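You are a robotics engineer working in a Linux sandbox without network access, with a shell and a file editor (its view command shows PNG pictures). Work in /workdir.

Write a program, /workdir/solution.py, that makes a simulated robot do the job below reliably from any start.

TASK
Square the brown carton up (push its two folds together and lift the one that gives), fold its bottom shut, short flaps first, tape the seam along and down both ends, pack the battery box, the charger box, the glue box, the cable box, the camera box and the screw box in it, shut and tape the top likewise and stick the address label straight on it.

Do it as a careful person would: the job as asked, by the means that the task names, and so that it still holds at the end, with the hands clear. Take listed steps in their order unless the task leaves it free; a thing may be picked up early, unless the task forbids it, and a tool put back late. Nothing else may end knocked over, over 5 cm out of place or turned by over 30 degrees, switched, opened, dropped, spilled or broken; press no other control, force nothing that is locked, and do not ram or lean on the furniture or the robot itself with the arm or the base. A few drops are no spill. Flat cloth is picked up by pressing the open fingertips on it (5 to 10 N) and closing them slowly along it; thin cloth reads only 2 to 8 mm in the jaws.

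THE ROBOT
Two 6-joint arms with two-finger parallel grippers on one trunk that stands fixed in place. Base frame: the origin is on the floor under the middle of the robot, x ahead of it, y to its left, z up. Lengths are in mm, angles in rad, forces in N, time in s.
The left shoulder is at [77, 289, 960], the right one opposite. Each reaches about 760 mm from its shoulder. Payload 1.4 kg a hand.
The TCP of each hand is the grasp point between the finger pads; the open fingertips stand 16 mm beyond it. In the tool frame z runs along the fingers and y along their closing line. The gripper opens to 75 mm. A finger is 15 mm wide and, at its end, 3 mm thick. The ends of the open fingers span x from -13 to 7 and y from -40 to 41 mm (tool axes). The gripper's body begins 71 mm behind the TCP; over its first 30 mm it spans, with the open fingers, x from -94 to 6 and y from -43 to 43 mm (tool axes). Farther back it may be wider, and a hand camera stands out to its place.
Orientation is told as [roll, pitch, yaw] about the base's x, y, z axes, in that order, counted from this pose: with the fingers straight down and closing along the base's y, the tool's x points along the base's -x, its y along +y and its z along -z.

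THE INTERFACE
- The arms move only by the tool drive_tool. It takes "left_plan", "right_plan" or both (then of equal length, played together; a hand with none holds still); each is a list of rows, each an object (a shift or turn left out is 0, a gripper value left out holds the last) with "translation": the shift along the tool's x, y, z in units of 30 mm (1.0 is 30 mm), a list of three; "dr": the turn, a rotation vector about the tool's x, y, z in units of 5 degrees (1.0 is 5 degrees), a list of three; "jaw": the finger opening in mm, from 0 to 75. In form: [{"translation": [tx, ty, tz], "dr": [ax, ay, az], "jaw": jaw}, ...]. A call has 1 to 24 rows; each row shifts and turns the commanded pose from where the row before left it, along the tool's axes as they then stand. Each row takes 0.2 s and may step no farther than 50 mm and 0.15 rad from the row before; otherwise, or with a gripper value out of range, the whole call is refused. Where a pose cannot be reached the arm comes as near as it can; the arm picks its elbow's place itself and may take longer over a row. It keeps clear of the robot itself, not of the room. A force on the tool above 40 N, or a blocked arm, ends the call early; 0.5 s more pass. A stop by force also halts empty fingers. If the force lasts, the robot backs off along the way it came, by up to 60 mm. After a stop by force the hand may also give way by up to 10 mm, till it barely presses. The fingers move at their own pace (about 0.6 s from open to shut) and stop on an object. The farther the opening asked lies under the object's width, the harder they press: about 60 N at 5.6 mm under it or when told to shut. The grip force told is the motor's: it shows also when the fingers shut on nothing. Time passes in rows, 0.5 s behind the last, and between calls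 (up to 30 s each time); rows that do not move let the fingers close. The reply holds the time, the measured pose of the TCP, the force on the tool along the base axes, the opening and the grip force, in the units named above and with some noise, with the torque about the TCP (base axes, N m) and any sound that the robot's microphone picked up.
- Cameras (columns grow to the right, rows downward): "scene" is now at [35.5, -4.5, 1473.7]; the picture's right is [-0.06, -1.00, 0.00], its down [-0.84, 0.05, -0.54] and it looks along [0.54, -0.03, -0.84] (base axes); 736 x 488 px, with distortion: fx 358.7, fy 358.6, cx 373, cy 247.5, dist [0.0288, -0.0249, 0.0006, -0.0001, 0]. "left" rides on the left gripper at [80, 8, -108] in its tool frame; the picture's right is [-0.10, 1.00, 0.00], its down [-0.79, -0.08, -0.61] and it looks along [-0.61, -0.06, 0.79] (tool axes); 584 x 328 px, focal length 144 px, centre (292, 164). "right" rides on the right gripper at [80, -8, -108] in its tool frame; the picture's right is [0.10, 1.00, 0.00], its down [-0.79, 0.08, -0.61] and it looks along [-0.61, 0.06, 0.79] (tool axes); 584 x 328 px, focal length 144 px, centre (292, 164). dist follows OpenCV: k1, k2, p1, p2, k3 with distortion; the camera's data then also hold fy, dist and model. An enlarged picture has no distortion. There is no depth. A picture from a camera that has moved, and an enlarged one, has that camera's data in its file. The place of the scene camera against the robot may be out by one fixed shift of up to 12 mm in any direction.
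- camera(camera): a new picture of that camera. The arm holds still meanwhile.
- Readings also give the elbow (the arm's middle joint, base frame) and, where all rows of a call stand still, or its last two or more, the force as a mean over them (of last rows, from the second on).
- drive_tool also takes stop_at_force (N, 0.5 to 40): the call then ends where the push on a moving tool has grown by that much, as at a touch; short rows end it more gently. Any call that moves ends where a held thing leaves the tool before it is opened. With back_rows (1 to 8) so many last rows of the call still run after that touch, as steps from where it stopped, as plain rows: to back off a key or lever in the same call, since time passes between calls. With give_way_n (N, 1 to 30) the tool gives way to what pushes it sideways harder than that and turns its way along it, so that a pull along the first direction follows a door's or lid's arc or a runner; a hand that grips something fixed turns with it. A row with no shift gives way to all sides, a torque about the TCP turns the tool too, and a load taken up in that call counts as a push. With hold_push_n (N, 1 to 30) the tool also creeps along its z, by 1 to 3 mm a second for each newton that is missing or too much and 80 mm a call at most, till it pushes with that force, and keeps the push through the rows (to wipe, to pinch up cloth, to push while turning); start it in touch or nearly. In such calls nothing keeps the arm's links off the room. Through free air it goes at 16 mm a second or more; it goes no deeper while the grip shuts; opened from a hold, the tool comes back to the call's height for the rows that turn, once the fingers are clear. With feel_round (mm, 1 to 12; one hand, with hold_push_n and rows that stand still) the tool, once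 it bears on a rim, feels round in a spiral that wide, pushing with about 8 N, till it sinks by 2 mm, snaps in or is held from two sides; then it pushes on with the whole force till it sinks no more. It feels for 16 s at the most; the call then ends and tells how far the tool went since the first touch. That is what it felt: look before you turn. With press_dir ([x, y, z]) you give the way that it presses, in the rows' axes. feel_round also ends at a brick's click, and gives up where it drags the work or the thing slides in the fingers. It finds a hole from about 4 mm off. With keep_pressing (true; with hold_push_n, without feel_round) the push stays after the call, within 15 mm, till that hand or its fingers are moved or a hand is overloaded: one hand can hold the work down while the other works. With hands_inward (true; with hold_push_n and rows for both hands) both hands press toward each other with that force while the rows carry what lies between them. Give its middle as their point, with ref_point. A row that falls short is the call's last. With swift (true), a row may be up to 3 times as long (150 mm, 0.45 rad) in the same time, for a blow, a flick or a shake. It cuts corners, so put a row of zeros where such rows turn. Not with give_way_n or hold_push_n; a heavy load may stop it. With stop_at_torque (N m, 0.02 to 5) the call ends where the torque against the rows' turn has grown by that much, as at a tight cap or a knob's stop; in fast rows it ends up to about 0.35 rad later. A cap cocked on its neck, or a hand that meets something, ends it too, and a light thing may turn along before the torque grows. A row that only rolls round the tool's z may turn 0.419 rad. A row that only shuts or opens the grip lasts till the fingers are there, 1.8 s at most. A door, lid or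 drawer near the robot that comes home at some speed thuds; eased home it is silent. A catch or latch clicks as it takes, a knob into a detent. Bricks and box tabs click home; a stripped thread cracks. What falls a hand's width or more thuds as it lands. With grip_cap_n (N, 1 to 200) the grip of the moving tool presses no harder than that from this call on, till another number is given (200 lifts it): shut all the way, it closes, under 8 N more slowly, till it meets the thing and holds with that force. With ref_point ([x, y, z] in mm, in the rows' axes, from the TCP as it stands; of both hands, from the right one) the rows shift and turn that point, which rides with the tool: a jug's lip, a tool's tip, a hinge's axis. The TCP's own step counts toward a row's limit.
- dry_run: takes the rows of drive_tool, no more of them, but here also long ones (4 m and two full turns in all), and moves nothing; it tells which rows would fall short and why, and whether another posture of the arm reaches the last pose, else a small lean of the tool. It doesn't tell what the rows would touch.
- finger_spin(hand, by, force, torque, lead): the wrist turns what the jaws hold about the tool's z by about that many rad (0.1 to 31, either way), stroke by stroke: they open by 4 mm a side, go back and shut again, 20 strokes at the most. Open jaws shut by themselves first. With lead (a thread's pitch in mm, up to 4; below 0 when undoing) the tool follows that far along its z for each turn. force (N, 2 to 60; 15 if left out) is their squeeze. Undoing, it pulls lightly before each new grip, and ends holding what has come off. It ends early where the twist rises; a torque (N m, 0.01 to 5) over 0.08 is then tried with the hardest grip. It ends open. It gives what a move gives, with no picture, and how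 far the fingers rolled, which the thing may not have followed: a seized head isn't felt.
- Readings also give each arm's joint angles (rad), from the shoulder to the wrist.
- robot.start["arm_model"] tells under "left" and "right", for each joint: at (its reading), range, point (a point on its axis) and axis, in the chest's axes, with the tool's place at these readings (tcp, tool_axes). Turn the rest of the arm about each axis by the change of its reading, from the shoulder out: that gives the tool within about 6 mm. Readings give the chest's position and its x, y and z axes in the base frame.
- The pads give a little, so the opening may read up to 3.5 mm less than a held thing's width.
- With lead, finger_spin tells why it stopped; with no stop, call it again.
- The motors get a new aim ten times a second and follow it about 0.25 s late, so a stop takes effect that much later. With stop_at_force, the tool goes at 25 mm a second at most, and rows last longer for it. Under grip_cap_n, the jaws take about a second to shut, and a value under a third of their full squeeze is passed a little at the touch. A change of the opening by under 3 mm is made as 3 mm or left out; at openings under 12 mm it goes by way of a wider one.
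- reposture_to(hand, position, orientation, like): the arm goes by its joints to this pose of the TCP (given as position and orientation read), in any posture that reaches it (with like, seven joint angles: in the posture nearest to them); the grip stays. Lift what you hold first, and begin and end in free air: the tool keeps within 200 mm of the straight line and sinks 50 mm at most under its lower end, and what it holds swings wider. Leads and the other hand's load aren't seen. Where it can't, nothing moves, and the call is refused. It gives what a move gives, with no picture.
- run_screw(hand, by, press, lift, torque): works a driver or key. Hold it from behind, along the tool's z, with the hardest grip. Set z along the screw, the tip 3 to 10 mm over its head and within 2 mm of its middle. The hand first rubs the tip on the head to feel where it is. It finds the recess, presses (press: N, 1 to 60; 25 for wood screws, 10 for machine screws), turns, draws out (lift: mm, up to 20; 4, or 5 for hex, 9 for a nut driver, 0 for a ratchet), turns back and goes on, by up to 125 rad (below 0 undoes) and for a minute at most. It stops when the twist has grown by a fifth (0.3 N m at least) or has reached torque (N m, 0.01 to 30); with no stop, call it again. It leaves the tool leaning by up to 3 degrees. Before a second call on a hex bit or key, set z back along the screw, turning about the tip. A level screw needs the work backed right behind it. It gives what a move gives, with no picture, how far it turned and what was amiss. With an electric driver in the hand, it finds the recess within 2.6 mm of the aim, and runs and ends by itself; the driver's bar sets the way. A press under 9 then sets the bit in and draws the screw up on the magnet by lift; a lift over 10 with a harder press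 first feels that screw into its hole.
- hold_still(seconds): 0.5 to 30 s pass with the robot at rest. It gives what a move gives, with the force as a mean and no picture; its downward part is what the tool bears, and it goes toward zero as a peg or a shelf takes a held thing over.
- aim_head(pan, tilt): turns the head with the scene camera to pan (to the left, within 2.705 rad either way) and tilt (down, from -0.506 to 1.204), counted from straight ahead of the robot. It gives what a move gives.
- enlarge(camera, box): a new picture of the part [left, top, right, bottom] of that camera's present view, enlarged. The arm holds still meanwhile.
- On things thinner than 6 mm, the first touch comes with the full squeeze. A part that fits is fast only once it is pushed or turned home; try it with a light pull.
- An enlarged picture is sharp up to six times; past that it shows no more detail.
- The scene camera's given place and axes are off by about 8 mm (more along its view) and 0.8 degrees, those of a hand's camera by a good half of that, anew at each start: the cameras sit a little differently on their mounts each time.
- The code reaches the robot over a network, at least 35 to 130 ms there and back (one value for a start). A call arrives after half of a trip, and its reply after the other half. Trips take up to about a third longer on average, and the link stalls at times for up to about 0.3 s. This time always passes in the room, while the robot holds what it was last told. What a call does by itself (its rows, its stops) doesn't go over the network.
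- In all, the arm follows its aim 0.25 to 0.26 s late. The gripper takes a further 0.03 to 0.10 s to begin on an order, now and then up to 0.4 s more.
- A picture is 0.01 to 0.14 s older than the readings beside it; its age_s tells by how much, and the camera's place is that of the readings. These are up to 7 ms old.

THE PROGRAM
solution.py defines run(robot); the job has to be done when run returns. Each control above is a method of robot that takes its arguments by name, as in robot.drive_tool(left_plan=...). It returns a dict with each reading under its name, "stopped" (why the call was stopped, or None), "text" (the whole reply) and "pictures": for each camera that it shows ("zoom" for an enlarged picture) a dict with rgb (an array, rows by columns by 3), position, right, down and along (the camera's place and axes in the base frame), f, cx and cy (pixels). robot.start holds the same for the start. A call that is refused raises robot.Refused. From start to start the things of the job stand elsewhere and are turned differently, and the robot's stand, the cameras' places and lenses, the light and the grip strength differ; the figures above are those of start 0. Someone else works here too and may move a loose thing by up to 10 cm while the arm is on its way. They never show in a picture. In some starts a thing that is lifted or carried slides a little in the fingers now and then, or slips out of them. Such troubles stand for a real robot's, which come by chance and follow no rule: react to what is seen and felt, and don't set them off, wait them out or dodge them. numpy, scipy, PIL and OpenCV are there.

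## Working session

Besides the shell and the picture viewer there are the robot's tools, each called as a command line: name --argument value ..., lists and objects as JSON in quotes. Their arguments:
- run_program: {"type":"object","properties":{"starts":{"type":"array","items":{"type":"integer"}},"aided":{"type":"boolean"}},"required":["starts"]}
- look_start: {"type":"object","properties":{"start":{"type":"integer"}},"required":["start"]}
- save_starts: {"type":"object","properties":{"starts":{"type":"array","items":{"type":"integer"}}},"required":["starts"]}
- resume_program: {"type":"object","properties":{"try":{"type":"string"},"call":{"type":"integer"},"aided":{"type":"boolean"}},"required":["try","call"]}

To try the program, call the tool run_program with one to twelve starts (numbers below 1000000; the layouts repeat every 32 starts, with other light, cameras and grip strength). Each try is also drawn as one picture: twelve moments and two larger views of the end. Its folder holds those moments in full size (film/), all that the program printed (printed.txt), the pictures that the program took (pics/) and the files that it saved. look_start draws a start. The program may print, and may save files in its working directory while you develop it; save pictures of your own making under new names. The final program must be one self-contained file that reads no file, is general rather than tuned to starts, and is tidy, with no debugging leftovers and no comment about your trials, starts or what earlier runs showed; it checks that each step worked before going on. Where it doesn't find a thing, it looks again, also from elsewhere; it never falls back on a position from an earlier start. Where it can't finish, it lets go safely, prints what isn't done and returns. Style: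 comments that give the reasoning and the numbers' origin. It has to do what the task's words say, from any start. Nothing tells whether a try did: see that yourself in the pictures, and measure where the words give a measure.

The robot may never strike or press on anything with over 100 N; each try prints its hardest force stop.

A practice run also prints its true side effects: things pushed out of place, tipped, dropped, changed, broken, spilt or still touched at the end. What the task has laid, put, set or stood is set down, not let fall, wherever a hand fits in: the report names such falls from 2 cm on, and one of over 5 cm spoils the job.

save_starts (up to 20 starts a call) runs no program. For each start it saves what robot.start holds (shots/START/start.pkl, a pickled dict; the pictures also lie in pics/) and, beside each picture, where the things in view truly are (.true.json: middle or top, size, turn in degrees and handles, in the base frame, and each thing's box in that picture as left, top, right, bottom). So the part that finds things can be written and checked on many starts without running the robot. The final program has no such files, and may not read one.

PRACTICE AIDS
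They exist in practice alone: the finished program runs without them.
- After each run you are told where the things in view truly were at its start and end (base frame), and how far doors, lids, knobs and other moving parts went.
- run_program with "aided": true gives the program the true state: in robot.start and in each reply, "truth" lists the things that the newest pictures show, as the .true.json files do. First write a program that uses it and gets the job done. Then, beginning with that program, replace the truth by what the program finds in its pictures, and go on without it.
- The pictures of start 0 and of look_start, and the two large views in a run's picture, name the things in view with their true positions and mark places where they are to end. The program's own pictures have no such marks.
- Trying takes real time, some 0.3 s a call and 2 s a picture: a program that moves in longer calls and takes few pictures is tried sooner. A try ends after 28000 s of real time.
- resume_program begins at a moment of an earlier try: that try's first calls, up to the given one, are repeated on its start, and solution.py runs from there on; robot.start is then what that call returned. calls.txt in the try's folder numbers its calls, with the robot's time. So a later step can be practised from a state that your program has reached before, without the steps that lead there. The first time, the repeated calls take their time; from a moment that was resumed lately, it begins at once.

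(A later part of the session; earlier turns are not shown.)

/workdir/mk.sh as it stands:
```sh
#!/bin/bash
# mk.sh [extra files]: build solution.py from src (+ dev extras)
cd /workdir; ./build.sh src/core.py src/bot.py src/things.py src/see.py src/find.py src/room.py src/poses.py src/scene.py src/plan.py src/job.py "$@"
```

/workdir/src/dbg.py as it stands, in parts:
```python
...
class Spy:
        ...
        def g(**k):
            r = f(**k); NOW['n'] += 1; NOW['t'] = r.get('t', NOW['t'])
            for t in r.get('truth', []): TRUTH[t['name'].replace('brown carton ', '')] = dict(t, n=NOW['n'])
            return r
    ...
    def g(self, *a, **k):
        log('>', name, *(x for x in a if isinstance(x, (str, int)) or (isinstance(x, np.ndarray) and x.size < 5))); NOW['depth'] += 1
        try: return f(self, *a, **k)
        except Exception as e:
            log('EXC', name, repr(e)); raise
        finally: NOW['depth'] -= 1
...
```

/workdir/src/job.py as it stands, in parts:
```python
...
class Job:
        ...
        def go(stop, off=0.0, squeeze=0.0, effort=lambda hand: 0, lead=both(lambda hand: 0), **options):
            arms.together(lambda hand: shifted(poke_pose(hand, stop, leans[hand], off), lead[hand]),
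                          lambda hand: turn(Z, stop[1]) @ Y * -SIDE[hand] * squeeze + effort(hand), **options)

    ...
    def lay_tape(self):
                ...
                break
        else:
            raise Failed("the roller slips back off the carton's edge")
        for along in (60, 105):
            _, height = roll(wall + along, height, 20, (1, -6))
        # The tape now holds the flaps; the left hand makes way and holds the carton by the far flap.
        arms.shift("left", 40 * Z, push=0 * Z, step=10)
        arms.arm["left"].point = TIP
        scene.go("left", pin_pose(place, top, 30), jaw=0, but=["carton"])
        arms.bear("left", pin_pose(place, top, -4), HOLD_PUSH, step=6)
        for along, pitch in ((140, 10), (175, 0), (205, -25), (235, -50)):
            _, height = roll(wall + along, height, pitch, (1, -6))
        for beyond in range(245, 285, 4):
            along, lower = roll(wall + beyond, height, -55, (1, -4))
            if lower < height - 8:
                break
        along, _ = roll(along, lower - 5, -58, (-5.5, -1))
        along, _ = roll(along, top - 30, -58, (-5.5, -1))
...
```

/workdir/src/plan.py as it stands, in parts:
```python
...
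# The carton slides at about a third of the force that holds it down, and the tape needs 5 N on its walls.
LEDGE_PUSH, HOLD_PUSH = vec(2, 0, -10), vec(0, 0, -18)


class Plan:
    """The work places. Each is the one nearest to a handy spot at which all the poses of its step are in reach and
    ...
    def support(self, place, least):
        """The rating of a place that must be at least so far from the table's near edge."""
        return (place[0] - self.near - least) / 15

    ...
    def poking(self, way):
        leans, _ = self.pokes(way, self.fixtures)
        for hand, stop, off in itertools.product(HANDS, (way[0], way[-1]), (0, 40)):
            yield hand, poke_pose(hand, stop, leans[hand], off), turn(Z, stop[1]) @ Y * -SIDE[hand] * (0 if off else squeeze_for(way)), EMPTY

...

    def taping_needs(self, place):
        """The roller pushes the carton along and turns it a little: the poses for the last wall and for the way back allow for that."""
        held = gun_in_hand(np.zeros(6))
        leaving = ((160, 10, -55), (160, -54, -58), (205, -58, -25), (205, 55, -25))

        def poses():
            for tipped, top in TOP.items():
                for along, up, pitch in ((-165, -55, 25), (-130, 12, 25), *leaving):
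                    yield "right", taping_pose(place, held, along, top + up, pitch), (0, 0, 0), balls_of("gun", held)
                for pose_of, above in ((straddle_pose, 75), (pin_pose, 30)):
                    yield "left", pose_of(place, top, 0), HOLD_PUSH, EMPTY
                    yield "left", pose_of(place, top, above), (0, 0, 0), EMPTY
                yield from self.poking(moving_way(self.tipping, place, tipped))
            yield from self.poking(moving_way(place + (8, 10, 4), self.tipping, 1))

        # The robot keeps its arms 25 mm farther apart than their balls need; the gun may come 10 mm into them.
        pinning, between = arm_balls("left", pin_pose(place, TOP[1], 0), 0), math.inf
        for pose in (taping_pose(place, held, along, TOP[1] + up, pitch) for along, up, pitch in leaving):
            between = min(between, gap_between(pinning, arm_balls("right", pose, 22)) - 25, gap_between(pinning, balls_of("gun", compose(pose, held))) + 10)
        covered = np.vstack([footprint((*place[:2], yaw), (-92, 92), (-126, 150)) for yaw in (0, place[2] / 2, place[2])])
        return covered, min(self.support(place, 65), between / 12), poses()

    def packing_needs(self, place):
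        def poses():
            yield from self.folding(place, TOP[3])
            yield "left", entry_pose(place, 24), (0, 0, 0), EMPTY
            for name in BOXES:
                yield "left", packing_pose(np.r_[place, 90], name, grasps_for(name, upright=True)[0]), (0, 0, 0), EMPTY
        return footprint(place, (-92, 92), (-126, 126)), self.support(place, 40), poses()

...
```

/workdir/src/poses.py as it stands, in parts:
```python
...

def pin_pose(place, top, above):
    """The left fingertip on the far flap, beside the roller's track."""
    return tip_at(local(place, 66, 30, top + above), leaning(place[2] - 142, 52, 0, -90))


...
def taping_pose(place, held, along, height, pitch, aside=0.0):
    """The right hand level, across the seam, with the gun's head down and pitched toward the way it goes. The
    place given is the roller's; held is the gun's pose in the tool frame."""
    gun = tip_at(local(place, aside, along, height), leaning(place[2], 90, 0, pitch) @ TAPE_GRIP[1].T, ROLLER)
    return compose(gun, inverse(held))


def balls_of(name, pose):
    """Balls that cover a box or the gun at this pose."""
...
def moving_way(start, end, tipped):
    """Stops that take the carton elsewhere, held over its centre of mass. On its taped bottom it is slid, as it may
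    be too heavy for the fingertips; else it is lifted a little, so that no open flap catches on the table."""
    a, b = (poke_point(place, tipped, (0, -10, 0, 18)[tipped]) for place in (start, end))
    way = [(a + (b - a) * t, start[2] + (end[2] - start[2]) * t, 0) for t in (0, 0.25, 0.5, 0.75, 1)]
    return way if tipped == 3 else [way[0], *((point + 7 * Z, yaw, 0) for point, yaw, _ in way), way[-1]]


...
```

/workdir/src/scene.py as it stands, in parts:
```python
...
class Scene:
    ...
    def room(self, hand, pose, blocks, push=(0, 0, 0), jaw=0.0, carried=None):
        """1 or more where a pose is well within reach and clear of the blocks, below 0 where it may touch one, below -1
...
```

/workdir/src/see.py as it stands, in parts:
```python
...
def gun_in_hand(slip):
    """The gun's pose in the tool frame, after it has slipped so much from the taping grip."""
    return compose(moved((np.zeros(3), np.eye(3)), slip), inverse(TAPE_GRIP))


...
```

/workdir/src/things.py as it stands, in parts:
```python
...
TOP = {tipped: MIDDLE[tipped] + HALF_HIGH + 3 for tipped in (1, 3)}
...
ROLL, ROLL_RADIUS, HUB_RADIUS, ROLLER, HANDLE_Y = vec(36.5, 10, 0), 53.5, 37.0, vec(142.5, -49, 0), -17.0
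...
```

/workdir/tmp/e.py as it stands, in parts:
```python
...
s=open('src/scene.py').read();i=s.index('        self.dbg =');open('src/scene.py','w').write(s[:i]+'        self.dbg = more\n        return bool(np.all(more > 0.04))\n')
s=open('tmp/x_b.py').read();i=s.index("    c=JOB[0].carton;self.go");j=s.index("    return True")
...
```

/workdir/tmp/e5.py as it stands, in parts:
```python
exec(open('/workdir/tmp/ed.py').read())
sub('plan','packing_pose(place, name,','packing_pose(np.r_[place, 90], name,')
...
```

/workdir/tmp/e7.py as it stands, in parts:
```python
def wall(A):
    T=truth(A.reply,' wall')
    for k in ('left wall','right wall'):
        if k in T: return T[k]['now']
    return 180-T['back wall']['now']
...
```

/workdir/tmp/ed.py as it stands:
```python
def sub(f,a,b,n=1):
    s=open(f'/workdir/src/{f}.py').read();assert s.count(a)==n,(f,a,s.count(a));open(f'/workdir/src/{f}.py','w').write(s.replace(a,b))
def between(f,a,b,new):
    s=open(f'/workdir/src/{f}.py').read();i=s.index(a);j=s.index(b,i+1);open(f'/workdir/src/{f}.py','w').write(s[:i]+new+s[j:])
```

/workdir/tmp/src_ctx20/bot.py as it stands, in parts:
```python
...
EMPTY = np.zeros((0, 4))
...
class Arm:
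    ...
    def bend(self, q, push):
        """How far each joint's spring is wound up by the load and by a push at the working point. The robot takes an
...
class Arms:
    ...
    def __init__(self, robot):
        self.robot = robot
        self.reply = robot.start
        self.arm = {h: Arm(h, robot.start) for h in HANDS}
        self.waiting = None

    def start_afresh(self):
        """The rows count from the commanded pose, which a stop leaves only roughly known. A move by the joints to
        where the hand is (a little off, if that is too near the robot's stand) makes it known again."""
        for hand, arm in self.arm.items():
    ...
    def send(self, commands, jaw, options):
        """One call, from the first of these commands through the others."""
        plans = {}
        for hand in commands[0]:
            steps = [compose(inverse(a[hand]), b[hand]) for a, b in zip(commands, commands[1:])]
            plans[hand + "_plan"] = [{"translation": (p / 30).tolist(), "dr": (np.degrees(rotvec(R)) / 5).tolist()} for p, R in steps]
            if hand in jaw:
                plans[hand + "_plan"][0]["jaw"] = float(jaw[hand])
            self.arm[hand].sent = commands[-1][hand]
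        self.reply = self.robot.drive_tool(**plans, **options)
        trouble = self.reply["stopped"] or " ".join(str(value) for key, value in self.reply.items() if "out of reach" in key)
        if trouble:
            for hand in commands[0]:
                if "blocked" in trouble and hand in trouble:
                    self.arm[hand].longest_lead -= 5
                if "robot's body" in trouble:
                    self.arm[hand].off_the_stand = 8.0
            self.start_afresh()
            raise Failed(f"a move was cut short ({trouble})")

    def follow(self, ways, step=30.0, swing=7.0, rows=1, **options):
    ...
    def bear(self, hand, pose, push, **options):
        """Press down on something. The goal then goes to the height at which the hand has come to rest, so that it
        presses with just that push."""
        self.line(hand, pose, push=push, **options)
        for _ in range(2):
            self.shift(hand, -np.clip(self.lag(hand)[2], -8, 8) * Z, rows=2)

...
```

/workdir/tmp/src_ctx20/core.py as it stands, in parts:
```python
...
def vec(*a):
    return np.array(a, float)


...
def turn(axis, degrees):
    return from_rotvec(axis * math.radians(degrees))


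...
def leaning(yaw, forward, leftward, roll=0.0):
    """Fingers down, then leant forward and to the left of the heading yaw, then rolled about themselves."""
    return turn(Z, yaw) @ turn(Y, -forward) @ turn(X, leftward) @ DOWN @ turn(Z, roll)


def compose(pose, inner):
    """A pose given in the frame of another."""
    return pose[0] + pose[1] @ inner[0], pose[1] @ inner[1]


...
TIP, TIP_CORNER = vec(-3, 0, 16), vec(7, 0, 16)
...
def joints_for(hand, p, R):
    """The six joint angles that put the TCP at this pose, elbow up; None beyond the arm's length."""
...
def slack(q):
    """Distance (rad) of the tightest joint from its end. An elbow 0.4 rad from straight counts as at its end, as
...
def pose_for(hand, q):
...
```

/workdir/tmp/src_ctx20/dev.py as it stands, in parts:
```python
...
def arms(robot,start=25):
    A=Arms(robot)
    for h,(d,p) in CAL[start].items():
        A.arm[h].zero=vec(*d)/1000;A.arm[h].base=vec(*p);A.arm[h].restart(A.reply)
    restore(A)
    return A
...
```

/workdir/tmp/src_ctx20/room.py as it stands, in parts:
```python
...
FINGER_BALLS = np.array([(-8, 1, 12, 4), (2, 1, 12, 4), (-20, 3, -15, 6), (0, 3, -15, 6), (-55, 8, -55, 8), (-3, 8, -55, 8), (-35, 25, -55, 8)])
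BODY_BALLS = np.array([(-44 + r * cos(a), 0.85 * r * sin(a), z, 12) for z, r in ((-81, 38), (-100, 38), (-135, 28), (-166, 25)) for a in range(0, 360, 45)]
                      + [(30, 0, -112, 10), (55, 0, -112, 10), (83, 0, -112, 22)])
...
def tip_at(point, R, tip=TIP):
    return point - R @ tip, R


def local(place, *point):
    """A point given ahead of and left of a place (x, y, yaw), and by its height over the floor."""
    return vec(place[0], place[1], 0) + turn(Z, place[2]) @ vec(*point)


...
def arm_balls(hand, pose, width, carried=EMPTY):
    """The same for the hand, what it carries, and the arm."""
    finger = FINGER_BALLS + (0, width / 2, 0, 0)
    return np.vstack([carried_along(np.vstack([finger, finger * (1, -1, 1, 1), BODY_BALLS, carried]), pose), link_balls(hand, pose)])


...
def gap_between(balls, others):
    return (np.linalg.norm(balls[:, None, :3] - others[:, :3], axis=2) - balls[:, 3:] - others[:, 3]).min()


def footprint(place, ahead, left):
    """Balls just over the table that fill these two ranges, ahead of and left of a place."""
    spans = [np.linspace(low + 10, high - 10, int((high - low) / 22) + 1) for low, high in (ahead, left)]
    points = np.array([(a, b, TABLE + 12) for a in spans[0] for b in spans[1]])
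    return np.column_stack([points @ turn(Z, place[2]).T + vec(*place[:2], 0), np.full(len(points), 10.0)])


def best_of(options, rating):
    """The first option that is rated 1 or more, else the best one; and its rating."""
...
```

View /workdir/runs/121_start1039/film/09_1465s.png

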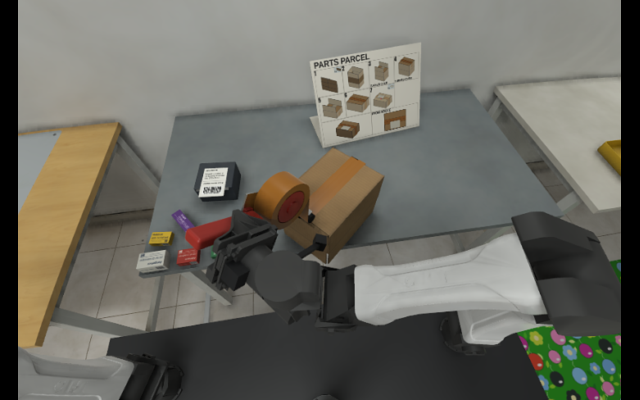

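```bash
cd /workdir && cat src/dbg.py | sed -n 1,70p; cat tmp/v2.py; sed -n 704,709p runs/121_start1039/calls.txt | cut -c1-300
```

```text
# ======== development logging (never part of the final file)
import copy, pickle, time, traceback
np.set_printoptions(precision=1, suppress=True, linewidth=250)
LOGF = open('log.txt', 'w'); REC = {'views': {}, 'fits': [], 'states': []}; TRUTH = {}; NOW = {'n': 0, 't': 0, 'depth': 0}
def log(*a):
    print(f"[{NOW['n']:3d} {NOW['t']:4.0f}]" + ' ' * NOW['depth'], *a, file=LOGF, flush=True)
class Spy:
    def __init__(s, robot): s._r = robot; s.start = robot.start; s.Refused = robot.Refused
    def __getattr__(s, name):
        f = getattr(s._r, name)
        def g(**k):
            r = f(**k); NOW['n'] += 1; NOW['t'] = r.get('t', NOW['t'])
            for t in r.get('truth', []): TRUTH[t['name'].replace('brown carton ', '')] = dict(t, n=NOW['n'])
            return r
        return g
def true_of(name):
    if name == 'carton':
        s = ''
        if 'inside' in TRUTH: s += f"inside {TRUTH['inside'].get('top')} {TRUTH['inside'].get('yaw')} "
        for k, t in TRUTH.items():
            if 'now' in t and t['n'] == NOW['n'] and k != 'back wall': s += ''.join(w[0] for w in k.replace(' flap', '').split()) + f"={t['now']:.0f} "
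        return s
    t = TRUTH.get({'gun': 'red tape gun', 'slip': 'red tape gun', 'label': 'address label'}.get(name, name + ' box'))
    return t and f"{t.get('centre')} {t.get('yaw')} tilt {t.get('tilt')} @{t['n']}"
_look = Scene.look
def look(self, camera, box=None):
    v = _look(self, camera, box); v.n = NOW['n']
    REC['views'][v.n] = {k: x for k, x in vars(v).items() if k not in ('rgb', 'light', 'tint', 'matches')}; REC['grey'] = self.grey
    return v
Scene.look = look
_fit = fit
def fit(world, views, names, free, plays):
    before = copy.deepcopy(world); t0 = time.process_time(); share = _fit(world, views, names, free, plays)
    REC['fits'].append((NOW['n'], before, [v.n for v in views], names, free, plays, share, copy.deepcopy(world)))
    if names == ['carton'] and share < 0.8 and len(plays) > 3: pass
    elif len(names) == 1: log(f'FIT {names[0]} {share:.2f}', [v.n for v in views], world[names[0]], '| true', true_of(names[0]))
    else: log(f'FIT {share:.2f} cpu {time.process_time() - t0:.1f}', {k: world[k] for k in free if k in ERRORS})
    return share
WATCH = []
def true_roller(arms):
    g = TRUTH['red tape gun']; p, R = arms.pose('right'); c = np.array(g['centre']); d = unit(c - g['handles'][0]); z = -R[:, 2]; z = unit(z - d * (z @ d))
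    gx = from_rotvec(-z * math.atan2(18, 93.5)) @ d
    return c + 141.5 * gx - 50.5 * np.cross(z, gx), gx
def watch_carton(arms): return '| ' + true_of('carton')
def watch_roller(arms):
    t = TRUTH['inside']; K = turn(Z, wrap(t['yaw'], 180) + 90); p, gx = true_roller(arms); g = K.T @ gx
    return f"| roller {np.round(K.T @ (p - t['top'])).astype(int)} g{math.degrees(math.atan2(g[1], -g[2])):.0f} skew{math.degrees(g[0]):.0f} in {t['top']} {t['yaw']}"
def force_of(arms, h):
    a = arms.arm[h]; q = read_joints(arms.reply, h); c = joints_for(h, *a.sent)
    if c is None: return np.zeros(3)
    w = 1 / (stiction(q) * STIFFNESS); tau = (c - q - a.bend(q, 0 * Z)) * STIFFNESS
    return np.linalg.lstsq(a.lever(q, a.point) * w[:, None], tau * w, rcond=None)[0]
def lead_of(arms, h, sent):
    q = joints_for(h, *sent); d = apart(sent, read_pose(arms.reply, h))[0]
    j = 0 if q is None else np.abs(q - read_joints(arms.reply, h)).max()
    return f' LEAD{d:.0f}/{j:.2f}' if (d > 78 or j > 0.19) and np.any(arms.arm[h].push) else ''
_send = Arms.send
def send(self, commands, jaw, options):
    try: _send(self, commands, jaw, options)
    finally:
        r = self.reply
        log(f'm{len(commands) - 1}', *(f"{h[0]}:{np.round(self.spot(h)).astype(int)} lag{np.round(self.lag(h)).astype(int)} P{np.round(self.arm[h].push).astype(int)} w{self.width(h):.0f}{lead_of(self, h, commands[-1][h])}" for h in commands[0]),
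            r['stopped'] or '', *(v for k, v in r.items() if 'sound' in k or 'heard' in k or 'reach' in k), *(w(self) for w in WATCH))
Arms.send = send
def traced(name, f):
    def g(self, *a, **k):
        log('>', name, *(x for x in a if isinstance(x, (str, int)) or (isinstance(x, np.ndarray) and x.size < 5))); NOW['depth'] += 1
        try: return f(self, *a, **k)
import pickle,time,sys
sys.path.insert(0,'/workdir/tmp')
from lay import load
for f in 'core bot things see find room poses scene plan job'.split(): exec(compile(open(f'/workdir/src/{f}.py').read(),f'/workdir/src/{f}.py','exec'))
np.set_printoptions(precision=1,suppress=True,linewidth=200)
def true_world(T):
    true={b:vec(*T[b+' box']['centre'][:2],T[b+' box']['yaw']) for b in BOXES if b+' box' in T}
    t=T['brown carton inside'];yaw=t['yaw']+90;o=vec(*t['top'])+45*turn(Z,yaw)@X;true['carton']=vec(o[0],o[1],wrap(yaw),2,*[0]*9)
    t=T['address label'];true['label']=vec(*t['centre'][:2],t['yaw']+90,815)
    if 'red tape gun' in T: t=T['red tape gun'];true['gun']=vec(*t['centre'][:2],t['yaw'])
    return true
def blank():
    w={k:np.zeros(len(v)) for k,v in ERRORS.items()}
    w.update({name: np.zeros(3) for name in ("gun", *BOXES)}, slip=np.zeros(6),label=vec(0, 0, 0, LABEL_HEIGHT), carton=vec(0, 0, 0, 2, *[0] * 9))
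    return w
def draw(view,names,world,s=1):
    im=cv2.resize(view.rgb[:,:,::-1].astype(np.uint8),None,fx=s,fy=s,interpolation=cv2.INTER_CUBIC)
    for n in names:
        for p in view.outline(view.shape(n,world),world)[1]:
            if np.isfinite(p).all(): cv2.circle(im,(int(p[0]*s),int(p[1]*s)),1,(255,0,255),-1)
    return im
704 1367.8 s drive_tool
705 1371.8 s drive_tool
706 1373.0 s drive_tool
707 1373.8 s reposture_to
708 1374.6 s reposture_to
709 1375.7 s drive_tool
```

```bash
cd /workdir && grep -l 'meet the other arm' runs/*/log.txt | tr '\n' ' '; echo; for f in $(grep -l 'meet the other arm' runs/1[01]*/log.txt runs/09*/log.txt); do echo $f; grep -m2 'EXC.*meet the other arm' $f | cut -c1-150; done; for d in runs/121_* runs/119_*; do echo $d $(grep 'PLAN' $d/log.txt | sed 's/.*PLAN//; s/table.*//' | cut -c17-36) $(grep 'FIT slip' $d/log.txt | sed 's/.*\] \[/[/; s/| true.*//' | head -3); done; grep -n -B2 -A8 'def gun_in_hand' src/*.py; sed -n '/def room/,/^    def [a-z]*(/p' src/scene.py | head -60
```

```text
runs/062_start19/log.txt runs/119_start1030/log.txt runs/121_start1039/log.txt 
runs/119_start1030/log.txt
[522  930]  EXC back_off Failed('a move was cut short (row 8 (row 8: the arm would meet the other arm; short by 5.0 mm and 0.0 rad))')
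runs/121_start1033 ] [430. -95. 44.] [ [-0.4 -2. -6.9 -0.7 -1.3 1.5] [ 0.3 -1.2 -3.2 -0.2 -1.6 1.7]
runs/121_start1036 ] [ 430. -105. 44. [-2. -0.4 -3.2 -0.1 -1.6 0.1] [-0.7 -0.6 -4.2 0.3 -1.5 0.4]
runs/121_start1039 ] [440. -95. 44.] [ [ 2.9 -0.6 -13. -0.1 -0.8 0.3] [ 3.6 -1.1 -13.6 -0.4 -0.7 0.6] [ 5.5 -0.8 -12.7 -0.2 -0.9 0.6]
runs/121_start1040 ] [ 430. -105. 44. [-0.9 -0.2 -0.9 0.1 -1. 0.5] [-0.9 -0.5 -2.2 2.5 -0.6 0.6]
runs/121_start1041 ] [450. -85. 47.] [ [-0.1 -0.8 -2.8 0.2 -1.2 0.3] [-2.4 -0.1 -1.9 -0.2 -1.2 0.9]
runs/121_start1043 ] [ 430. -105. 44. [-3.6 -0.4 0.6 -0.2 -1.5 0.6] [-2. -0.6 -2.2 -0.2 -1.2 0.4] [-2.2 -0.3 -0.5 -0.2 -1.5 0.6]
runs/121_start1045 ] [ 410. -115. 41. [ 6.2 0.4 -1.1 0.5 -4.4 0.6] [ 1.3 0. -1.3 1.8 -3.7 0.7]
runs/121_start1046 ] [450. -85. 47.] [ [-0.5 -0.1 -4. -0.5 -1.3 0.4] [-0.8 -0.2 -3.6 -0.2 -1.4 0.4]
runs/121_start1048 ] [ 420. -105. 44. [-1.4 -0.6 -2.3 -0.4 -0.9 1. ] [-1.7 -0.4 -5.8 -0.4 -0.9 1.3]
runs/121_start1049 ] [450. -85. 47.] [ [-1.4 0.1 -4.7 -0.2 -1. 0.6] [-2. 0.3 -0.6 0.4 -1.5 0.1]
runs/119_start1028 ] [450. -75. 47.] [ [ 2.9 0.3 -4.9 0.3 -2.8 0.4] [-0.2 1. -4.1 0.3 -0.8 -0.3]
runs/119_start1029 ] [420. -85. 44.] [ [ 1.3 -0.5 -13.2 -0.4 -1.2 0.7]
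runs/119_start1030 ] [410. -85. 44.] [ [-2.7 0.6 4.2 -0.2 -0.5 0.3]
runs/119_start1031 ] [440. -95. 47.] [ [ 0.2 -0.8 -4. -0.5 -0.7 0.6] [-0.7 -0.5 -1.2 -0.3 -1.3 0.3]
runs/119_start1032 ] [450. -75. 47.] [
runs/119_start1042 ] [ 420. -105. 41. [ 0.3 -0.2 -4.6 -0. -1. 1.2]
runs/119_start1044 ] [ 440. -115. 44. [-1. 0.4 -1.8 0.5 -0.3 0.6] [-3.4 0.6 1.1 0.6 -3.7 0.1]
runs/119_start1047 ] [ 430. -105. 44. [-1.7 0.1 1.8 1. -0.9 0.4] [-2.5 0.1 1. 0.2 -1.5 0.3]
src/see.py-20-
src/see.py-21-
src/see.py:22:def gun_in_hand(slip):
src/see.py-23-    """The gun's pose in the tool frame, after it has slipped so much from the taping grip."""
src/see.py-24-    return compose(moved((np.zeros(3), np.eye(3)), slip), inverse(TAPE_GRIP))
src/see.py-25-
src/see.py-26-
src/see.py-27-def lookup(image, pixels):
src/see.py-28-    """The image between its pixels (whose middles lie at half numbers); NaN outside."""
src/see.py-29-    flat = (pixels.reshape(-1, pixels.shape[-2], 2) - 0.5).astype(np.float32)
src/see.py-30-    found = cv2.remap(image, flat[..., 0], flat[..., 1], cv2.INTER_LINEAR, borderValue=(np.nan,) * 4)
    def room(self, hand, pose, blocks, push=(0, 0, 0), jaw=0.0, carried=None):
        """1 or more where a pose is well within reach and clear of the blocks, below 0 where it may touch one, below -1
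        where it cannot be taken. The robot tests its stand against the command, which lies beyond the pose by the bend
        of the joints."""
        arm = self.arms.arm[hand]
        q = arm.joints(*pose)
        if slack(q) < 0:
            return slack(q) / 0.1 - 1
        q = q + arm.bend(q, vec(*push))
        return min(slack(q) / 0.1, (gap_to_stand(hand, pose_for(hand, q)) - arm.off_the_stand) / 10,
                   gap(arm_balls(hand, pose, jaw, arm.carried if carried is None else carried), blocks) / 12)

    def go(self, hand, pose, jaw=None, but=()):
```

```bash
cd /workdir && cat > tmp/armgap.py <<'E'
exec(open('/workdir/tmp/v2.py').read())
class A(Arm):
    def __init__(s,h): s.hand=h; s.push=np.zeros(3); s.load=(0.0,np.zeros(3)); s.point=TIP; s.zero=np.zeros(6); s.base=np.zeros(3); s.longest_lead=78.
L,Rr=A('left'),A('right')
def cmd(a,pose,push):
    q=joints_for(a.hand,*pose); return pose_for(a.hand,q+a.bend(q,push))
def parts(lb,rb):
    d=np.linalg.norm(lb[:,None,:3]-rb[:,:3],axis=2)-lb[:,3:]-rb[:,3]; i,j=np.unravel_index(d.argmin(),d.shape); return f'{d.min():.0f}({i},{j})'
for place,slip in (((440.3,-95.7,41.4),[2.9,-0.6,-13,-0.1,-0.8,0.3]),((440.3,-95.7,41.4),[0]*6),((440,-95,44),[0]*6),((450,-85,47),[0,0,-4,0,-1,0]),((410,-115,41),[6,0,-1,0,-4,0]),((430,-105,44),[0,0,-3,0,-1,0]),((420,-85,44),[1,0,-13,0,-1,0]),((420,-105,41),[0,0,-4,0,-1,0])):
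    place=vec(*place); held=gun_in_hand(vec(*slip)); top=TOP[1]; K=turn(Z,place[2]); Rr.point=held[0]+held[1]@ROLLER
    lp=pin_pose(place,top,0); out=[]
    for along,up,pitch,push in ((105,12,-50,(1,-6)),(115,12,-55,(1,-4)),(135,10,-55,(1,-4)),(135,-5,-58,(-5.5,-1)),(135,-54,-58,(-5.5,-1)),(160,-54,-45,(0,0)),(180,-58,-25,(0,0)),(180,55,-25,(0,0))):
        rp=taping_pose(place,held,along,top+up,pitch)
        out.append(parts(arm_balls('left',lp,0),arm_balls('right',rp,22))+'/'+parts(arm_balls('left',cmd(L,lp,HOLD_PUSH),0),arm_balls('right',cmd(Rr,rp,K@vec(0,*push)),22)))
    print(place,slip[2],*out)
print(len(FINGER_BALLS)*2,len(BODY_BALLS))
E
python3 -W ignore tmp/armgap.py; sed -n '/    def go(self/,/    def rest/p' src/scene.py
```

```text
[440.3 -95.7  41.4] -13 39(54,0)/40(53,0) 29(53,0)/26(53,0) 19(53,0)/18(53,0) 22(53,7)/39(53,7) 50(53,7)/63(49,11) 37(53,7)/28(53,7) 45(54,0)/41(53,0) 64(54,1)/80(53,1)
[440.3 -95.7  41.4] 0 52(54,0)/52(53,0) 41(53,0)/38(53,0) 31(53,0)/31(53,0) 35(53,7)/51(53,7) 58(49,0)/74(53,7) 48(53,7)/40(53,0) 58(54,0)/52(53,0) 73(54,1)/86(53,1)
[440. -95.  44.] 0 63(54,0)/69(54,7) 59(53,0)/57(53,7) 50(53,0)/48(53,7) 54(53,7)/70(53,7) 76(49,7)/94(49,11) 66(49,0)/58(49,0) 71(54,0)/65(54,0) 73(54,1)/83(53,1)
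[450. -85.  47.] -4 67(54,0)/73(54,7) 63(54,7)/65(53,7) 57(53,7)/55(53,7) 62(53,7)/74(54,7) 84(49,7)/96(48,8) 74(49,0)/65(49,0) 76(54,0)/68(54,0) 72(54,1)/82(53,1)
[ 410. -115.   41.] -1 63(54,0)/65(54,7) 60(54,7)/55(53,7) 51(53,7)/44(49,0) 54(49,0)/71(53,7) 75(49,7)/85(50,18) 66(49,0)/57(49,0) 72(54,0)/66(54,0) 72(54,1)/80(53,1)
[ 430. -105.   44.] -3 67(54,0)/72(54,7) 64(54,7)/64(53,7) 57(53,7)/54(53,7) 62(53,7)/74(54,7) 84(49,7)/97(48,8) 74(49,0)/65(49,0) 76(54,0)/69(54,0) 73(54,1)/83(53,1)
[420. -85.  44.] -13 56(54,7)/60(54,7) 52(54,7)/54(53,7) 47(53,7)/40(49,0) 50(49,0)/66(54,7) 70(50,4)/78(50,18) 63(49,0)/53(49,0) 68(54,0)/59(54,0) 55(54,1)/62(53,1)
[ 420. -105.   41.] -4 57(54,0)/60(54,7) 53(53,0)/49(53,0) 43(53,7)/39(53,7) 47(53,7)/63(53,7) 70(49,7)/82(50,18) 60(49,0)/51(49,0) 65(54,0)/59(54,0) 66(54,1)/75(53,1)
14 35
    def go(self, hand, pose, jaw=None, but=()):
        """A free move: straight in the joints if that is clear, else raised, else drawn in toward the shoulder."""
        arms, arm = self.arms, self.arms.arm[hand]
        start, end, drawn_in = arm.q, arm.joints(*pose), arm.joints(*REST[hand])
        # In free air the hand need not be exact, so it may go a little beyond what the plans allow.
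        if slack(end) < -0.08:
            raise Failed(f"the {hand} hand cannot reach {np.round(pose[0])}")
        other = HANDS[hand == "left"]
        other_arm = arm_balls(other, arms.goal(other), arms.width(other), arms.arm[other].carried)
        blocks, width = self.blocks(*but) + [TABLE_TOP], max(arms.width(hand), jaw or 0)
        pace = 0.6 if len(arm.carried) else 1.0

        def raised(q, by):
            return np.clip(q + vec(0, -by, 0, by, 0, 0), np.minimum(q, LOW + 0.05), np.maximum(q, HIGH - 0.05))

        def rating(route):
            path = [arm.goal] + arms.arc(hand, route, 0.6)
            gaps = np.array([min(gap(balls, blocks), gap_between(balls, other_arm) - 20, gap_to_stand(hand, step))
                             for step in path for balls in [arm_balls(hand, step, width, arm.carried)]])
            # 20 mm are wanted, except near an end that has less itself.
            steps = np.arange(len(path))
            return 1.2 + (gaps - np.minimum(20, np.minimum(gaps[0] + 4 * steps, gaps[-1] + 4 * steps[::-1]))).min() / 10

        routes = [[start, end]] + [[start, raised(start, a), raised(end, b), end]
                                   for a, b in ((0, 0.15), (0.15, 0), (0.15, 0.15), (0, 0.3), (0.3, 0), (0.3, 0.3), (0.5, 0.5))]
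        routes += [[start, raised(start, a), np.r_[start[0], drawn_in[1:]], np.r_[end[0], drawn_in[1:]], raised(end, a), end] for a in (0.2, 0.4)]
        route, mark = best_of(routes, rating)
        if mark < -1.5:
            raise Failed(f"the {hand} hand has no clear way to {np.round(pose[0])}")
        arm.trim[:] = 0
        arms.play({hand: arms.arc(hand, route, pace)}, jaw=None if jaw is None else {hand: jaw}, push={hand: np.zeros(3)})

    def rest(self, *hands):
```

```bash
cd /workdir && cat > tmp/armgap2.py <<'E'
exec(open('/workdir/tmp/armgap.py').read().split('for place,slip')[0])
def pin(place,top,above,along,hd,lean): return tip_at(local(place, 66, along, top + above), leaning(place[2] - hd, lean, 0, -90))
for place,slip in (((440.3,-95.7,41.4),[2.9,-0.6,-13,-0.1,-0.8,0.3]),((450,-85,44),[0,0,-13,0,-1,0]),((410,-115,39),[6,0,-8,0,-4,0])):
  place=vec(*place); held=gun_in_hand(vec(*slip)); K=turn(Z,place[2]); Rr.point=held[0]+held[1]@ROLLER
  print(place)
  for v in ((30,142,52),(30,150,52),(30,158,52),(30,142,58),(50,142,52),(50,150,52),(50,158,52),(70,142,52),(70,150,52),(70,158,52),(70,166,52),(50,158,58)):
    res=[]
    for top in (TOP[1],TOP[3]):
        lp=pin(place,top,0,*v); q=joints_for('left',*lp)
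        if q is None: res.append('none'); continue
        lb=arm_balls('left',lp,0); g=[];gg=[]
        for along,up,pitch in ((-25,12,20),(10,12,10),(45,12,0),(75,12,-25),(105,12,-50),(135,10,-55),(135,-5,-58),(135,-54,-58),(160,-54,-45),(180,-58,-25),(180,55,-25)):
            rp=taping_pose(place,held,along,top+up,pitch); g.append(gap_between(lb,arm_balls('right',rp,22))); gg.append(gap_between(lb,balls_of('gun',compose(rp,held))))
        res.append(f'slack {slack(q):.2f}/{slack(q+L.bend(q,HOLD_PUSH)):.2f}/{slack(joints_for("left",*pin(place,top,30,*v))):.2f} gap {min(g):.0f} gun {min(gg):.0f}@{np.argmin(gg)}')
    print('  ',v,*res,sep=' | ')
E
python3 -W ignore tmp/armgap2.py
```

```text
[440.3 -95.7  41.4]
   | (30, 142, 52) | slack 0.05/0.08/-0.05 gap 19 gun -3@7 | slack 0.24/0.28/0.19 gap 42 gun 1@5
   | (30, 150, 52) | none | slack -0.09/-0.08/-1.00 gap 21 gun 4@6
   | (30, 158, 52) | none | none
   | (30, 142, 58) | slack 0.14/0.17/0.05 gap 26 gun 1@7 | slack 0.30/0.34/0.26 gap 47 gun 5@5
   | (50, 142, 52) | slack 0.20/0.24/0.10 gap 35 gun 2@6 | slack 0.40/0.45/0.35 gap 43 gun 7@5
   | (50, 150, 52) | slack -1.00/-1.04/-1.00 gap 21 gun 16@7 | slack 0.08/0.10/0.02 gap 40 gun 4@5
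   | (50, 158, 52) | slack -0.96/-0.92/-0.96 gap 18 gun 22@7 | none
   | (70, 142, 52) | slack 0.36/0.40/0.25 gap 43 gun 4@6 | slack 0.56/0.61/0.50 gap 47 gun 15@5
   | (70, 150, 52) | slack 0.04/0.06/-0.06 gap 25 gun 2@7 | slack 0.24/0.27/0.18 gap 49 gun 6@5
   | (70, 158, 52) | slack -0.93/-0.89/-0.93 gap 22 gun 11@7 | slack -0.08/-0.07/-0.93 gap 28 gun 8@6
   | (70, 166, 52) | slack -0.74/-0.91/-0.74 gap 20 gun 12@7 | slack -0.74/-0.91/-0.74 gap 17 gun 2@7
   | (50, 158, 58) | slack -0.91/-0.86/-0.91 gap 22 gun 24@7 | slack -0.91/-0.86/-0.91 gap 22 gun 10@7
[450. -85.  44.]
   | (30, 142, 52) | slack 0.11/0.14/0.01 gap 29 gun 4@7 | slack 0.31/0.35/0.25 gap 45 gun 7@5
   | (30, 150, 52) | none | slack -0.02/-0.00/-0.07 gap 32 gun 8@6
   | (30, 158, 52) | none | none
   | (30, 142, 58) | slack 0.21/0.24/0.11 gap 37 gun 9@7 | slack 0.37/0.42/0.33 gap 52 gun 11@5
   | (50, 142, 52) | slack 0.27/0.31/0.16 gap 43 gun 6@6 | slack 0.47/0.52/0.41 gap 47 gun 14@5
   | (50, 150, 52) | slack -0.05/-0.03/-0.97 gap 24 gun 7@7 | slack 0.14/0.17/0.09 gap 49 gun 9@5
   | (50, 158, 52) | slack -0.99/-0.95/-0.99 gap 23 gun 23@7 | slack -0.99/-0.95/-0.99 gap 23 gun 8@7
   | (70, 142, 52) | slack 0.42/0.47/0.31 gap 50 gun 9@6 | slack 0.63/0.68/0.57 gap 52 gun 16@8
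   | (70, 150, 52) | slack 0.11/0.13/0.00 gap 35 gun 9@7 | slack 0.30/0.34/0.25 gap 53 gun 13@5
   | (70, 158, 52) | slack -0.96/-0.92/-0.96 gap 27 gun 16@7 | slack -0.01/0.00/-0.06 gap 38 gun 12@6
   | (70, 166, 52) | slack -0.77/-0.90/-0.77 gap 25 gun 16@7 | slack -0.77/-0.90/-0.77 gap 23 gun 6@7
   | (50, 158, 58) | slack -0.94/-0.89/-0.94 gap 27 gun 27@7 | slack -0.94/-0.89/-0.94 gap 29 gun 11@7
[ 410. -115.   39.]
   | (30, 142, 52) | slack 0.17/0.20/0.06 gap 33 gun 6@7 | slack 0.36/0.40/0.31 gap 48 gun 9@5
   | (30, 150, 52) | slack -0.94/-0.98/-0.94 gap 23 gun 32@7 | slack 0.03/0.06/-0.02 gap 37 gun 7@6
   | (30, 158, 52) | none | none
   | (30, 142, 58) | slack 0.26/0.30/0.17 gap 39 gun 9@6 | slack 0.43/0.47/0.38 gap 53 gun 12@5
   | (50, 142, 52) | slack 0.32/0.36/0.22 gap 46 gun 5@6 | slack 0.52/0.57/0.47 gap 50 gun 15@5
   | (50, 150, 52) | slack 0.01/0.02/-0.09 gap 28 gun 7@7 | slack 0.20/0.23/0.14 gap 49 gun 10@5
   | (50, 158, 52) | slack -0.99/-0.95/-0.99 gap 22 gun 20@7 | slack -0.99/-0.95/-0.99 gap 21 gun 4@7
   | (70, 142, 52) | slack 0.47/0.52/0.36 gap 52 gun 8@6 | slack 0.65/0.73/0.62 gap 55 gun 16@8
   | (70, 150, 52) | slack 0.16/0.19/0.06 gap 39 gun 11@7 | slack 0.36/0.39/0.30 gap 55 gun 14@5
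   | (70, 158, 52) | slack -0.96/-0.92/-0.96 gap 30 gun 16@7 | slack 0.04/0.06/-0.01 gap 41 gun 10@6
   | (70, 166, 52) | slack -0.77/-0.90/-0.77 gap 26 gun 15@7 | slack -0.77/-0.90/-0.77 gap 23 gun 5@7
   | (50, 158, 58) | slack -0.94/-0.89/-0.94 gap 26 gun 24@7 | slack -0.94/-0.89/-0.94 gap 26 gun 8@7
```

```bash
cd /workdir && rm -rf tmp/src_ctx21 && cp -r src tmp/src_ctx21 && cat > tmp/e1.py <<'E'
exec(open('/workdir/tmp/ed.py').read())
sub('poses','''def pin_pose(place, top, above):
    """The left fingertip on the far flap, beside the roller's track."""
    return tip_at(local(place, 66, 30, top + above)''','''def pin_pose(place, top, along, above):
    """The left fingertip on the far flap, beside the roller's track."""
    return tip_at(local(place, 66, along, top + above)''')
between('plan','    def taping_needs','    def packing_needs','''    def pin_room(self, place, top, held, pin):
        """The rating of the room between the left arm, with its fingertip so far along the flap, and the right one at
        the last wall. The gun may come 10 mm into the balls."""
        pinning, between = arm_balls("left", pin_pose(place, top, pin, 0), 0), math.inf
        for pose in (taping_pose(place, held, along, top + up, pitch) for along, up, pitch in LAST_WALL):
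            between = min(between, gap_between(pinning, arm_balls("right", pose, 22)) - self.scene.arms.elbow_room,
                          gap_between(pinning, balls_of("gun", compose(pose, held))) + 10)
        return between / 12

    def pin_for(self, place, top, held):
        """Near the middle of the flap the fingertip holds the carton best; toward its end the arms have more room."""
        return best_of(range(PIN, 71, 10), lambda pin: min(self.pin_room(place, top, held, pin), 0.8 + self.scene.room("left", pin_pose(place, top, pin, 30), [])))[0]

    def taping_needs(self, place):
        """The roller pushes the carton along and turns it a little: the poses for the last wall and for the way back allow for that."""
        held = gun_in_hand(np.zeros(6))

        def poses():
            for tipped, top in TOP.items():
                for along, up, pitch in ((-165, -55, 25), (-130, 12, 25), *LAST_WALL):
                    yield "right", taping_pose(place, held, along, top + up, pitch), (0, 0, 0), balls_of("gun", held)
                for pose_of, above in ((functools.partial(straddle_pose, place, top), 75), (functools.partial(pin_pose, place, top, PIN), 30)):
                    yield "left", pose_of(0), HOLD_PUSH, EMPTY
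                    yield "left", pose_of(above), (0, 0, 0), EMPTY
                yield from self.poking(moving_way(self.tipping, place, tipped))
            yield from self.poking(moving_way(place + (8, 10, 4), self.tipping, 1))

        covered = np.vstack([footprint((*place[:2], yaw), (-92, 92), (-126, 150)) for yaw in (0, place[2] / 2, place[2])])
        return covered, min(self.support(place, 65), self.pin_room(place, TOP[1], held, PIN)), poses()

''')
sub('plan','''LEDGE_PUSH, HOLD_PUSH = vec(2, 0, -10), vec(0, 0, -18)
''','''LEDGE_PUSH, HOLD_PUSH = vec(2, 0, -10), vec(0, 0, -18)
# The roller's way down and off the last wall (along, up, pitch), and how far along the flap the left hand holds meanwhile.
LAST_WALL, PIN = ((160, 10, -55), (160, -54, -58), (205, -58, -25), (205, 55, -25)), 30
''')
sub('job','''        scene.go("left", pin_pose(place, top, 30), jaw=0, but=["carton"])
        arms.bear("left", pin_pose(place, top, -4), HOLD_PUSH, step=6)''','''        pin = self.plan.pin_for(place, top, held)
        scene.go("left", pin_pose(place, top, pin, 30), jaw=0, but=["carton"])
        arms.bear("left", pin_pose(place, top, pin, -4), HOLD_PUSH, step=6)''')
sub('bot','''        self.waiting = None

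    def start_afresh''','''        self.waiting = None
        # The robot keeps its arms so much farther apart than their balls need; more is allowed for once it objects.
        self.elbow_room = 25.0

    def start_afresh''')
sub('bot','''                    self.arm[hand].off_the_stand = 8.0
''','''                    self.arm[hand].off_the_stand = 8.0
            if "other arm" in trouble:
                self.elbow_room = 40.0
''')
E
python3 tmp/e1.py && grep -n 'pin_pose' src/*.py | cut -c1-100 && cat > tmp/armgap3.py <<'E'
exec(open('/workdir/tmp/armgap.py').read().split('for place,slip')[0])
class AA: arm={'left':L,'right':Rr}; elbow_room=25
L.off_the_stand=Rr.off_the_stand=0; L.carried=EMPTY
class S(Scene):
    def __init__(s): s.arms=AA
class P(Plan):
    def __init__(s): s.scene=S()
p=P()
for place,slip in (((440.3,-95.7,41.4),[2.9,-0.6,-13,-0.1,-0.8,0.3]),((440.3,-95.7,41.4),[0]*6),((440,-95,44),[0]*6),((450,-85,47),[0,0,-4,0,-1,0]),((410,-115,41),[6,0,-1,0,-4,0]),((430,-105,44),[0,0,-3,0,-1,0]),((420,-85,44),[1,0,-13,0,-1,0]),((420,-105,41),[0,0,-4,0,-1,0]),((430,-105,42),[0,0,-3,0,-1,0])):
    held=gun_in_hand(vec(*slip)); place=vec(*place)
    print(place,slip[2],[p.pin_for(place,t,held) for t in TOP.values()],[round(p.pin_room(place,TOP[1],held,k),1) for k in range(30,71,10)],[round(p.pin_room(place,TOP[3],held,k),1) for k in range(30,71,10)])
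E
python3 -W ignore tmp/armgap3.py
```

```text
src/job.py:615:        scene.go("left", pin_pose(place, top, pin, 30), jaw=0, but=["carton"])
src/job.py:616:        arms.bear("left", pin_pose(place, top, pin, -4), HOLD_PUSH, step=6)
src/plan.py:107:        pinning, between = arm_balls("left", pin_pose(place, top, pin, 0), 0), math.
src/plan.py:115:        return best_of(range(PIN, 71, 10), lambda pin: min(self.pin_room(place, top,
src/plan.py:125:                for pose_of, above in ((functools.partial(straddle_pose, place, top)
src/poses.py:51:def pin_pose(place, top, along, above):
[440.3 -95.7  41.4] -13 [70, 70] [np.float64(-1.2), np.float64(-0.9), np.float64(-0.4), np.float64(0.2), np.float64(0.8)] [np.float64(0.0), np.float64(0.2), np.float64(0.6), np.float64(1.0), np.float64(1.1)]
[440.3 -95.7  41.4] 0 [70, 60] [np.float64(-0.1), np.float64(0.1), np.float64(0.6), np.float64(0.8), np.float64(1.0)] [np.float64(0.5), np.float64(0.6), np.float64(0.8), np.float64(1.0), np.float64(1.3)]
[440. -95.  44.] 0 [30, 30] [np.float64(1.1), np.float64(1.4), np.float64(1.6), np.float64(1.8), np.float64(1.9)] [np.float64(1.7), np.float64(1.8), np.float64(1.9), np.float64(2.1), np.float64(2.2)]
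[450. -85.  47.] -4 [30, 30] [np.float64(1.5), np.float64(1.9), np.float64(2.3), np.float64(2.2), np.float64(2.2)] [np.float64(2.2), np.float64(2.4), np.float64(2.3), np.float64(2.2), np.float64(2.2)]
[ 410. -115.   41.] -1 [40, 30] [np.float64(0.9), np.float64(1.3), np.float64(1.7), np.float64(1.9), np.float64(2.0)] [np.float64(1.8), np.float64(1.9), np.float64(2.0), np.float64(2.2), np.float64(2.2)]
[ 430. -105.   44.] -3 [30, 30] [np.float64(1.6), np.float64(2.0), np.float64(2.3), np.float64(2.2), np.float64(2.2)] [np.float64(2.3), np.float64(2.4), np.float64(2.3), np.float64(2.2), np.float64(2.2)]
[420. -85.  44.] -13 [50, 30] [np.float64(0.2), np.float64(0.7), np.float64(1.1), np.float64(1.3), np.float64(1.5)] [np.float64(1.1), np.float64(1.3), np.float64(1.4), np.float64(1.6), np.float64(1.7)]
[ 420. -105.   41.] -4 [50, 30] [np.float64(0.4), np.float64(0.8), np.float64(1.0), np.float64(1.2), np.float64(1.4)] [np.float64(1.1), np.float64(1.2), np.float64(1.4), np.float64(1.5), np.float64(1.7)]
[ 430. -105.   42.] -3 [40, 30] [np.float64(0.6), np.float64(1.0), np.float64(1.4), np.float64(1.6), np.float64(1.8)] [np.float64(1.5), np.float64(1.6), np.float64(1.8), np.float64(1.9), np.float64(2.1)]
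```

```bash
cd /workdir && cat > tmp/e1.py <<'E'
exec(open('/workdir/tmp/ed.py').read())
sub('plan','''        return best_of(range(PIN, 71, 10), lambda pin: min(self.pin_room(place, top, held, pin), 0.8 + self.scene.room("left", pin_pose(place, top, pin, 30), [])))[0]''',
'''        return best_of(range(PIN, 71, 10), lambda pin: 0.6 + min(self.pin_room(place, top, held, pin),
                                                                 self.scene.room("left", pin_pose(place, top, pin, 30), [])))[0]''')
E
python3 tmp/e1.py; python3 -W ignore tmp/armgap3.py | cut -c1-42; ./rs.sh "121_start1039" "tape the bottom"; cat rs.sh
```

```text
[440.3 -95.7  41.4] -13 [70, 50] [np.float
[440.3 -95.7  41.4] 0 [50, 30] [np.float64
[440. -95.  44.] 0 [30, 30] [np.float64(1.
[450. -85.  47.] -4 [30, 30] [np.float64(1
[ 410. -115.   41.] -1 [30, 30] [np.float6
[ 430. -105.   44.] -3 [30, 30] [np.float6
[420. -85.  44.] -13 [40, 30] [np.float64(
[ 420. -105.   41.] -4 [40, 30] [np.float6
[ 430. -105.   42.] -3 [30, 30] [np.float6
/workdir/runs/121_start1039 call 638 t 1264.0
#!/bin/bash
# rs.sh "RUN RUN.." "step name" [files]: build for resume_program at the start of that step of these runs (prints the call numbers)
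cd /workdir; t=$1; s=$2; shift; shift
python3 - "$t" "$s" <<'P'
import pickle,base64,sys,glob
out=[]
for r in sys.argv[1].split():
  for d in sorted(glob.glob(f'/workdir/runs/{r}*')):
    found=[x for x in pickle.load(open(d+'/rec.pkl','rb'))['states'] if x[1]==sys.argv[2]]
    if not found: continue
    n,name,st=found[0]
    t=[float(l[1:l.index(']')].split()[1]) for l in open(d+'/log.txt') if '===== '+name in l][0]
    out.append((t,name,base64.b64encode(st)));print(d,'call',n,'t',t)
open('/workdir/tmp/old.py','w').write(f'OLDS={out!r}\n')
P
./mk.sh src/dbg.py tmp/old.py "$@"
```

```bash
cd /workdir && echo "Arms.elbow_room = 25.0" > tmp/x_e.py && ./rs.sh "121_start1039" "tape the bottom" tmp/x_e.py
```

```text
/workdir/runs/121_start1039 call 638 t 1264.0
```

resume_program --try "runs/121_start1039" --call 638

```text
start 1039: the program ran to its end; ended at 2288 s after 607 calls; force stops 0; side effects: none; picture: runs/122_start1039/film.png
truly, at the start (base frame, mm): brown carton middle [495.0, -231.0, 742.0], turned -76.0 degrees; battery box middle [428.0, 159.0, 749.0], turned 4.0 degrees; brown carton inside top [452.0, -242.0, 828.0], turned -76.0 degrees; charger box middle [525.0, 56.0, 757.0], turned 91.0 degrees; glue box middle [490.0, 362.0, 753.0], turned -143.0 degrees; cable box middle [618.0, 113.0, 752.0], turned -106.0 degrees; camera box middle [493.0, 264.0, 751.0], turned -168.0 degrees; screw box middle [611.0, -43.0, 750.0], turned -157.0 degrees; address label middle [596.0, 263.0, 815.0], turned -95.0 degrees; brown carton left bottom flap middle [399.0, -219.0, 749.0], turned to 0.0 degrees (shut 90.0, open 0.0); brown carton front bottom flap middle [404.0, -254.0, 742.0], turned to 0.0 degrees (shut 90.0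, open 0.0); brown carton left wall middle [486.0, -197.0, 749.0], turned to 2.0 degrees (shut 90.0, open 0.0); brown carton left top flap middle [573.0, -175.0, 749.0], turned to 0.0 degrees (shut 90.0, open 0.0); label feeder middle [622.0, 261.0, 777.0], turned -95.0 degrees; brown carton back bottom flap middle [446.0, -419.0, 752.0], turned to 0.0 degrees (shut 90.0, open 0.0); brown carton back wall middle [537.0, -396.0, 752.0], turned to 178.0 degrees (shut 90.0, open 0.0)
truly, at the end (base frame, mm): brown carton middle [503.0, -27.0, 792.0], turned -44.0 degrees; address label middle [419.0, -122.0, 845.0], turned -133.0 degrees
truly, parts that move: brown carton left bottom flap turns from 90 (shut) to 0 (open) degrees: 0 at the start, -1.6 to 155 on the way, 89.7 at the end; brown carton front bottom flap turns from 90 (shut) to 0 (open) degrees: 0 at the start, -0.1 to 90.3 on the way, 90 at the end; brown carton left wall turns from 90 (shut) to 0 (open) degrees: 2 at the start, 2 to 135 on the way, 91.9 at the end; brown carton left top flap turns from 90 (shut) to 0 (open) degrees: 0 at the start, -0.7 to 153 on the way, 90.7 at the end; brown carton back bottom flap turns from 90 (shut) to 0 (open) degrees: 0 at the start, 0 to 90.4 on the way, 90 at the end; brown carton back wall turns from 90 (shut) to 0 (open) degrees: 178 at the start, 45 to 178 on the way, 88.1 at the end; brown carton back top flap turns from 90 (shut) to 0 (open) degrees: 0 at the start, -0.4 to 90.3 on the way, 90.1 at the end; brown carton front top flap turns from 90 (shut) to 0 (open) degrees: -1.4 at the start, -1.4 to 90.4 on the way, 90.3 at the end
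fold the top flaps: a long flap springs back too far
The parcel is packed, taped and labelled.
```

```bash
cd /workdir && ./mk.sh src/dbg.py
```

```text
(no output)
```

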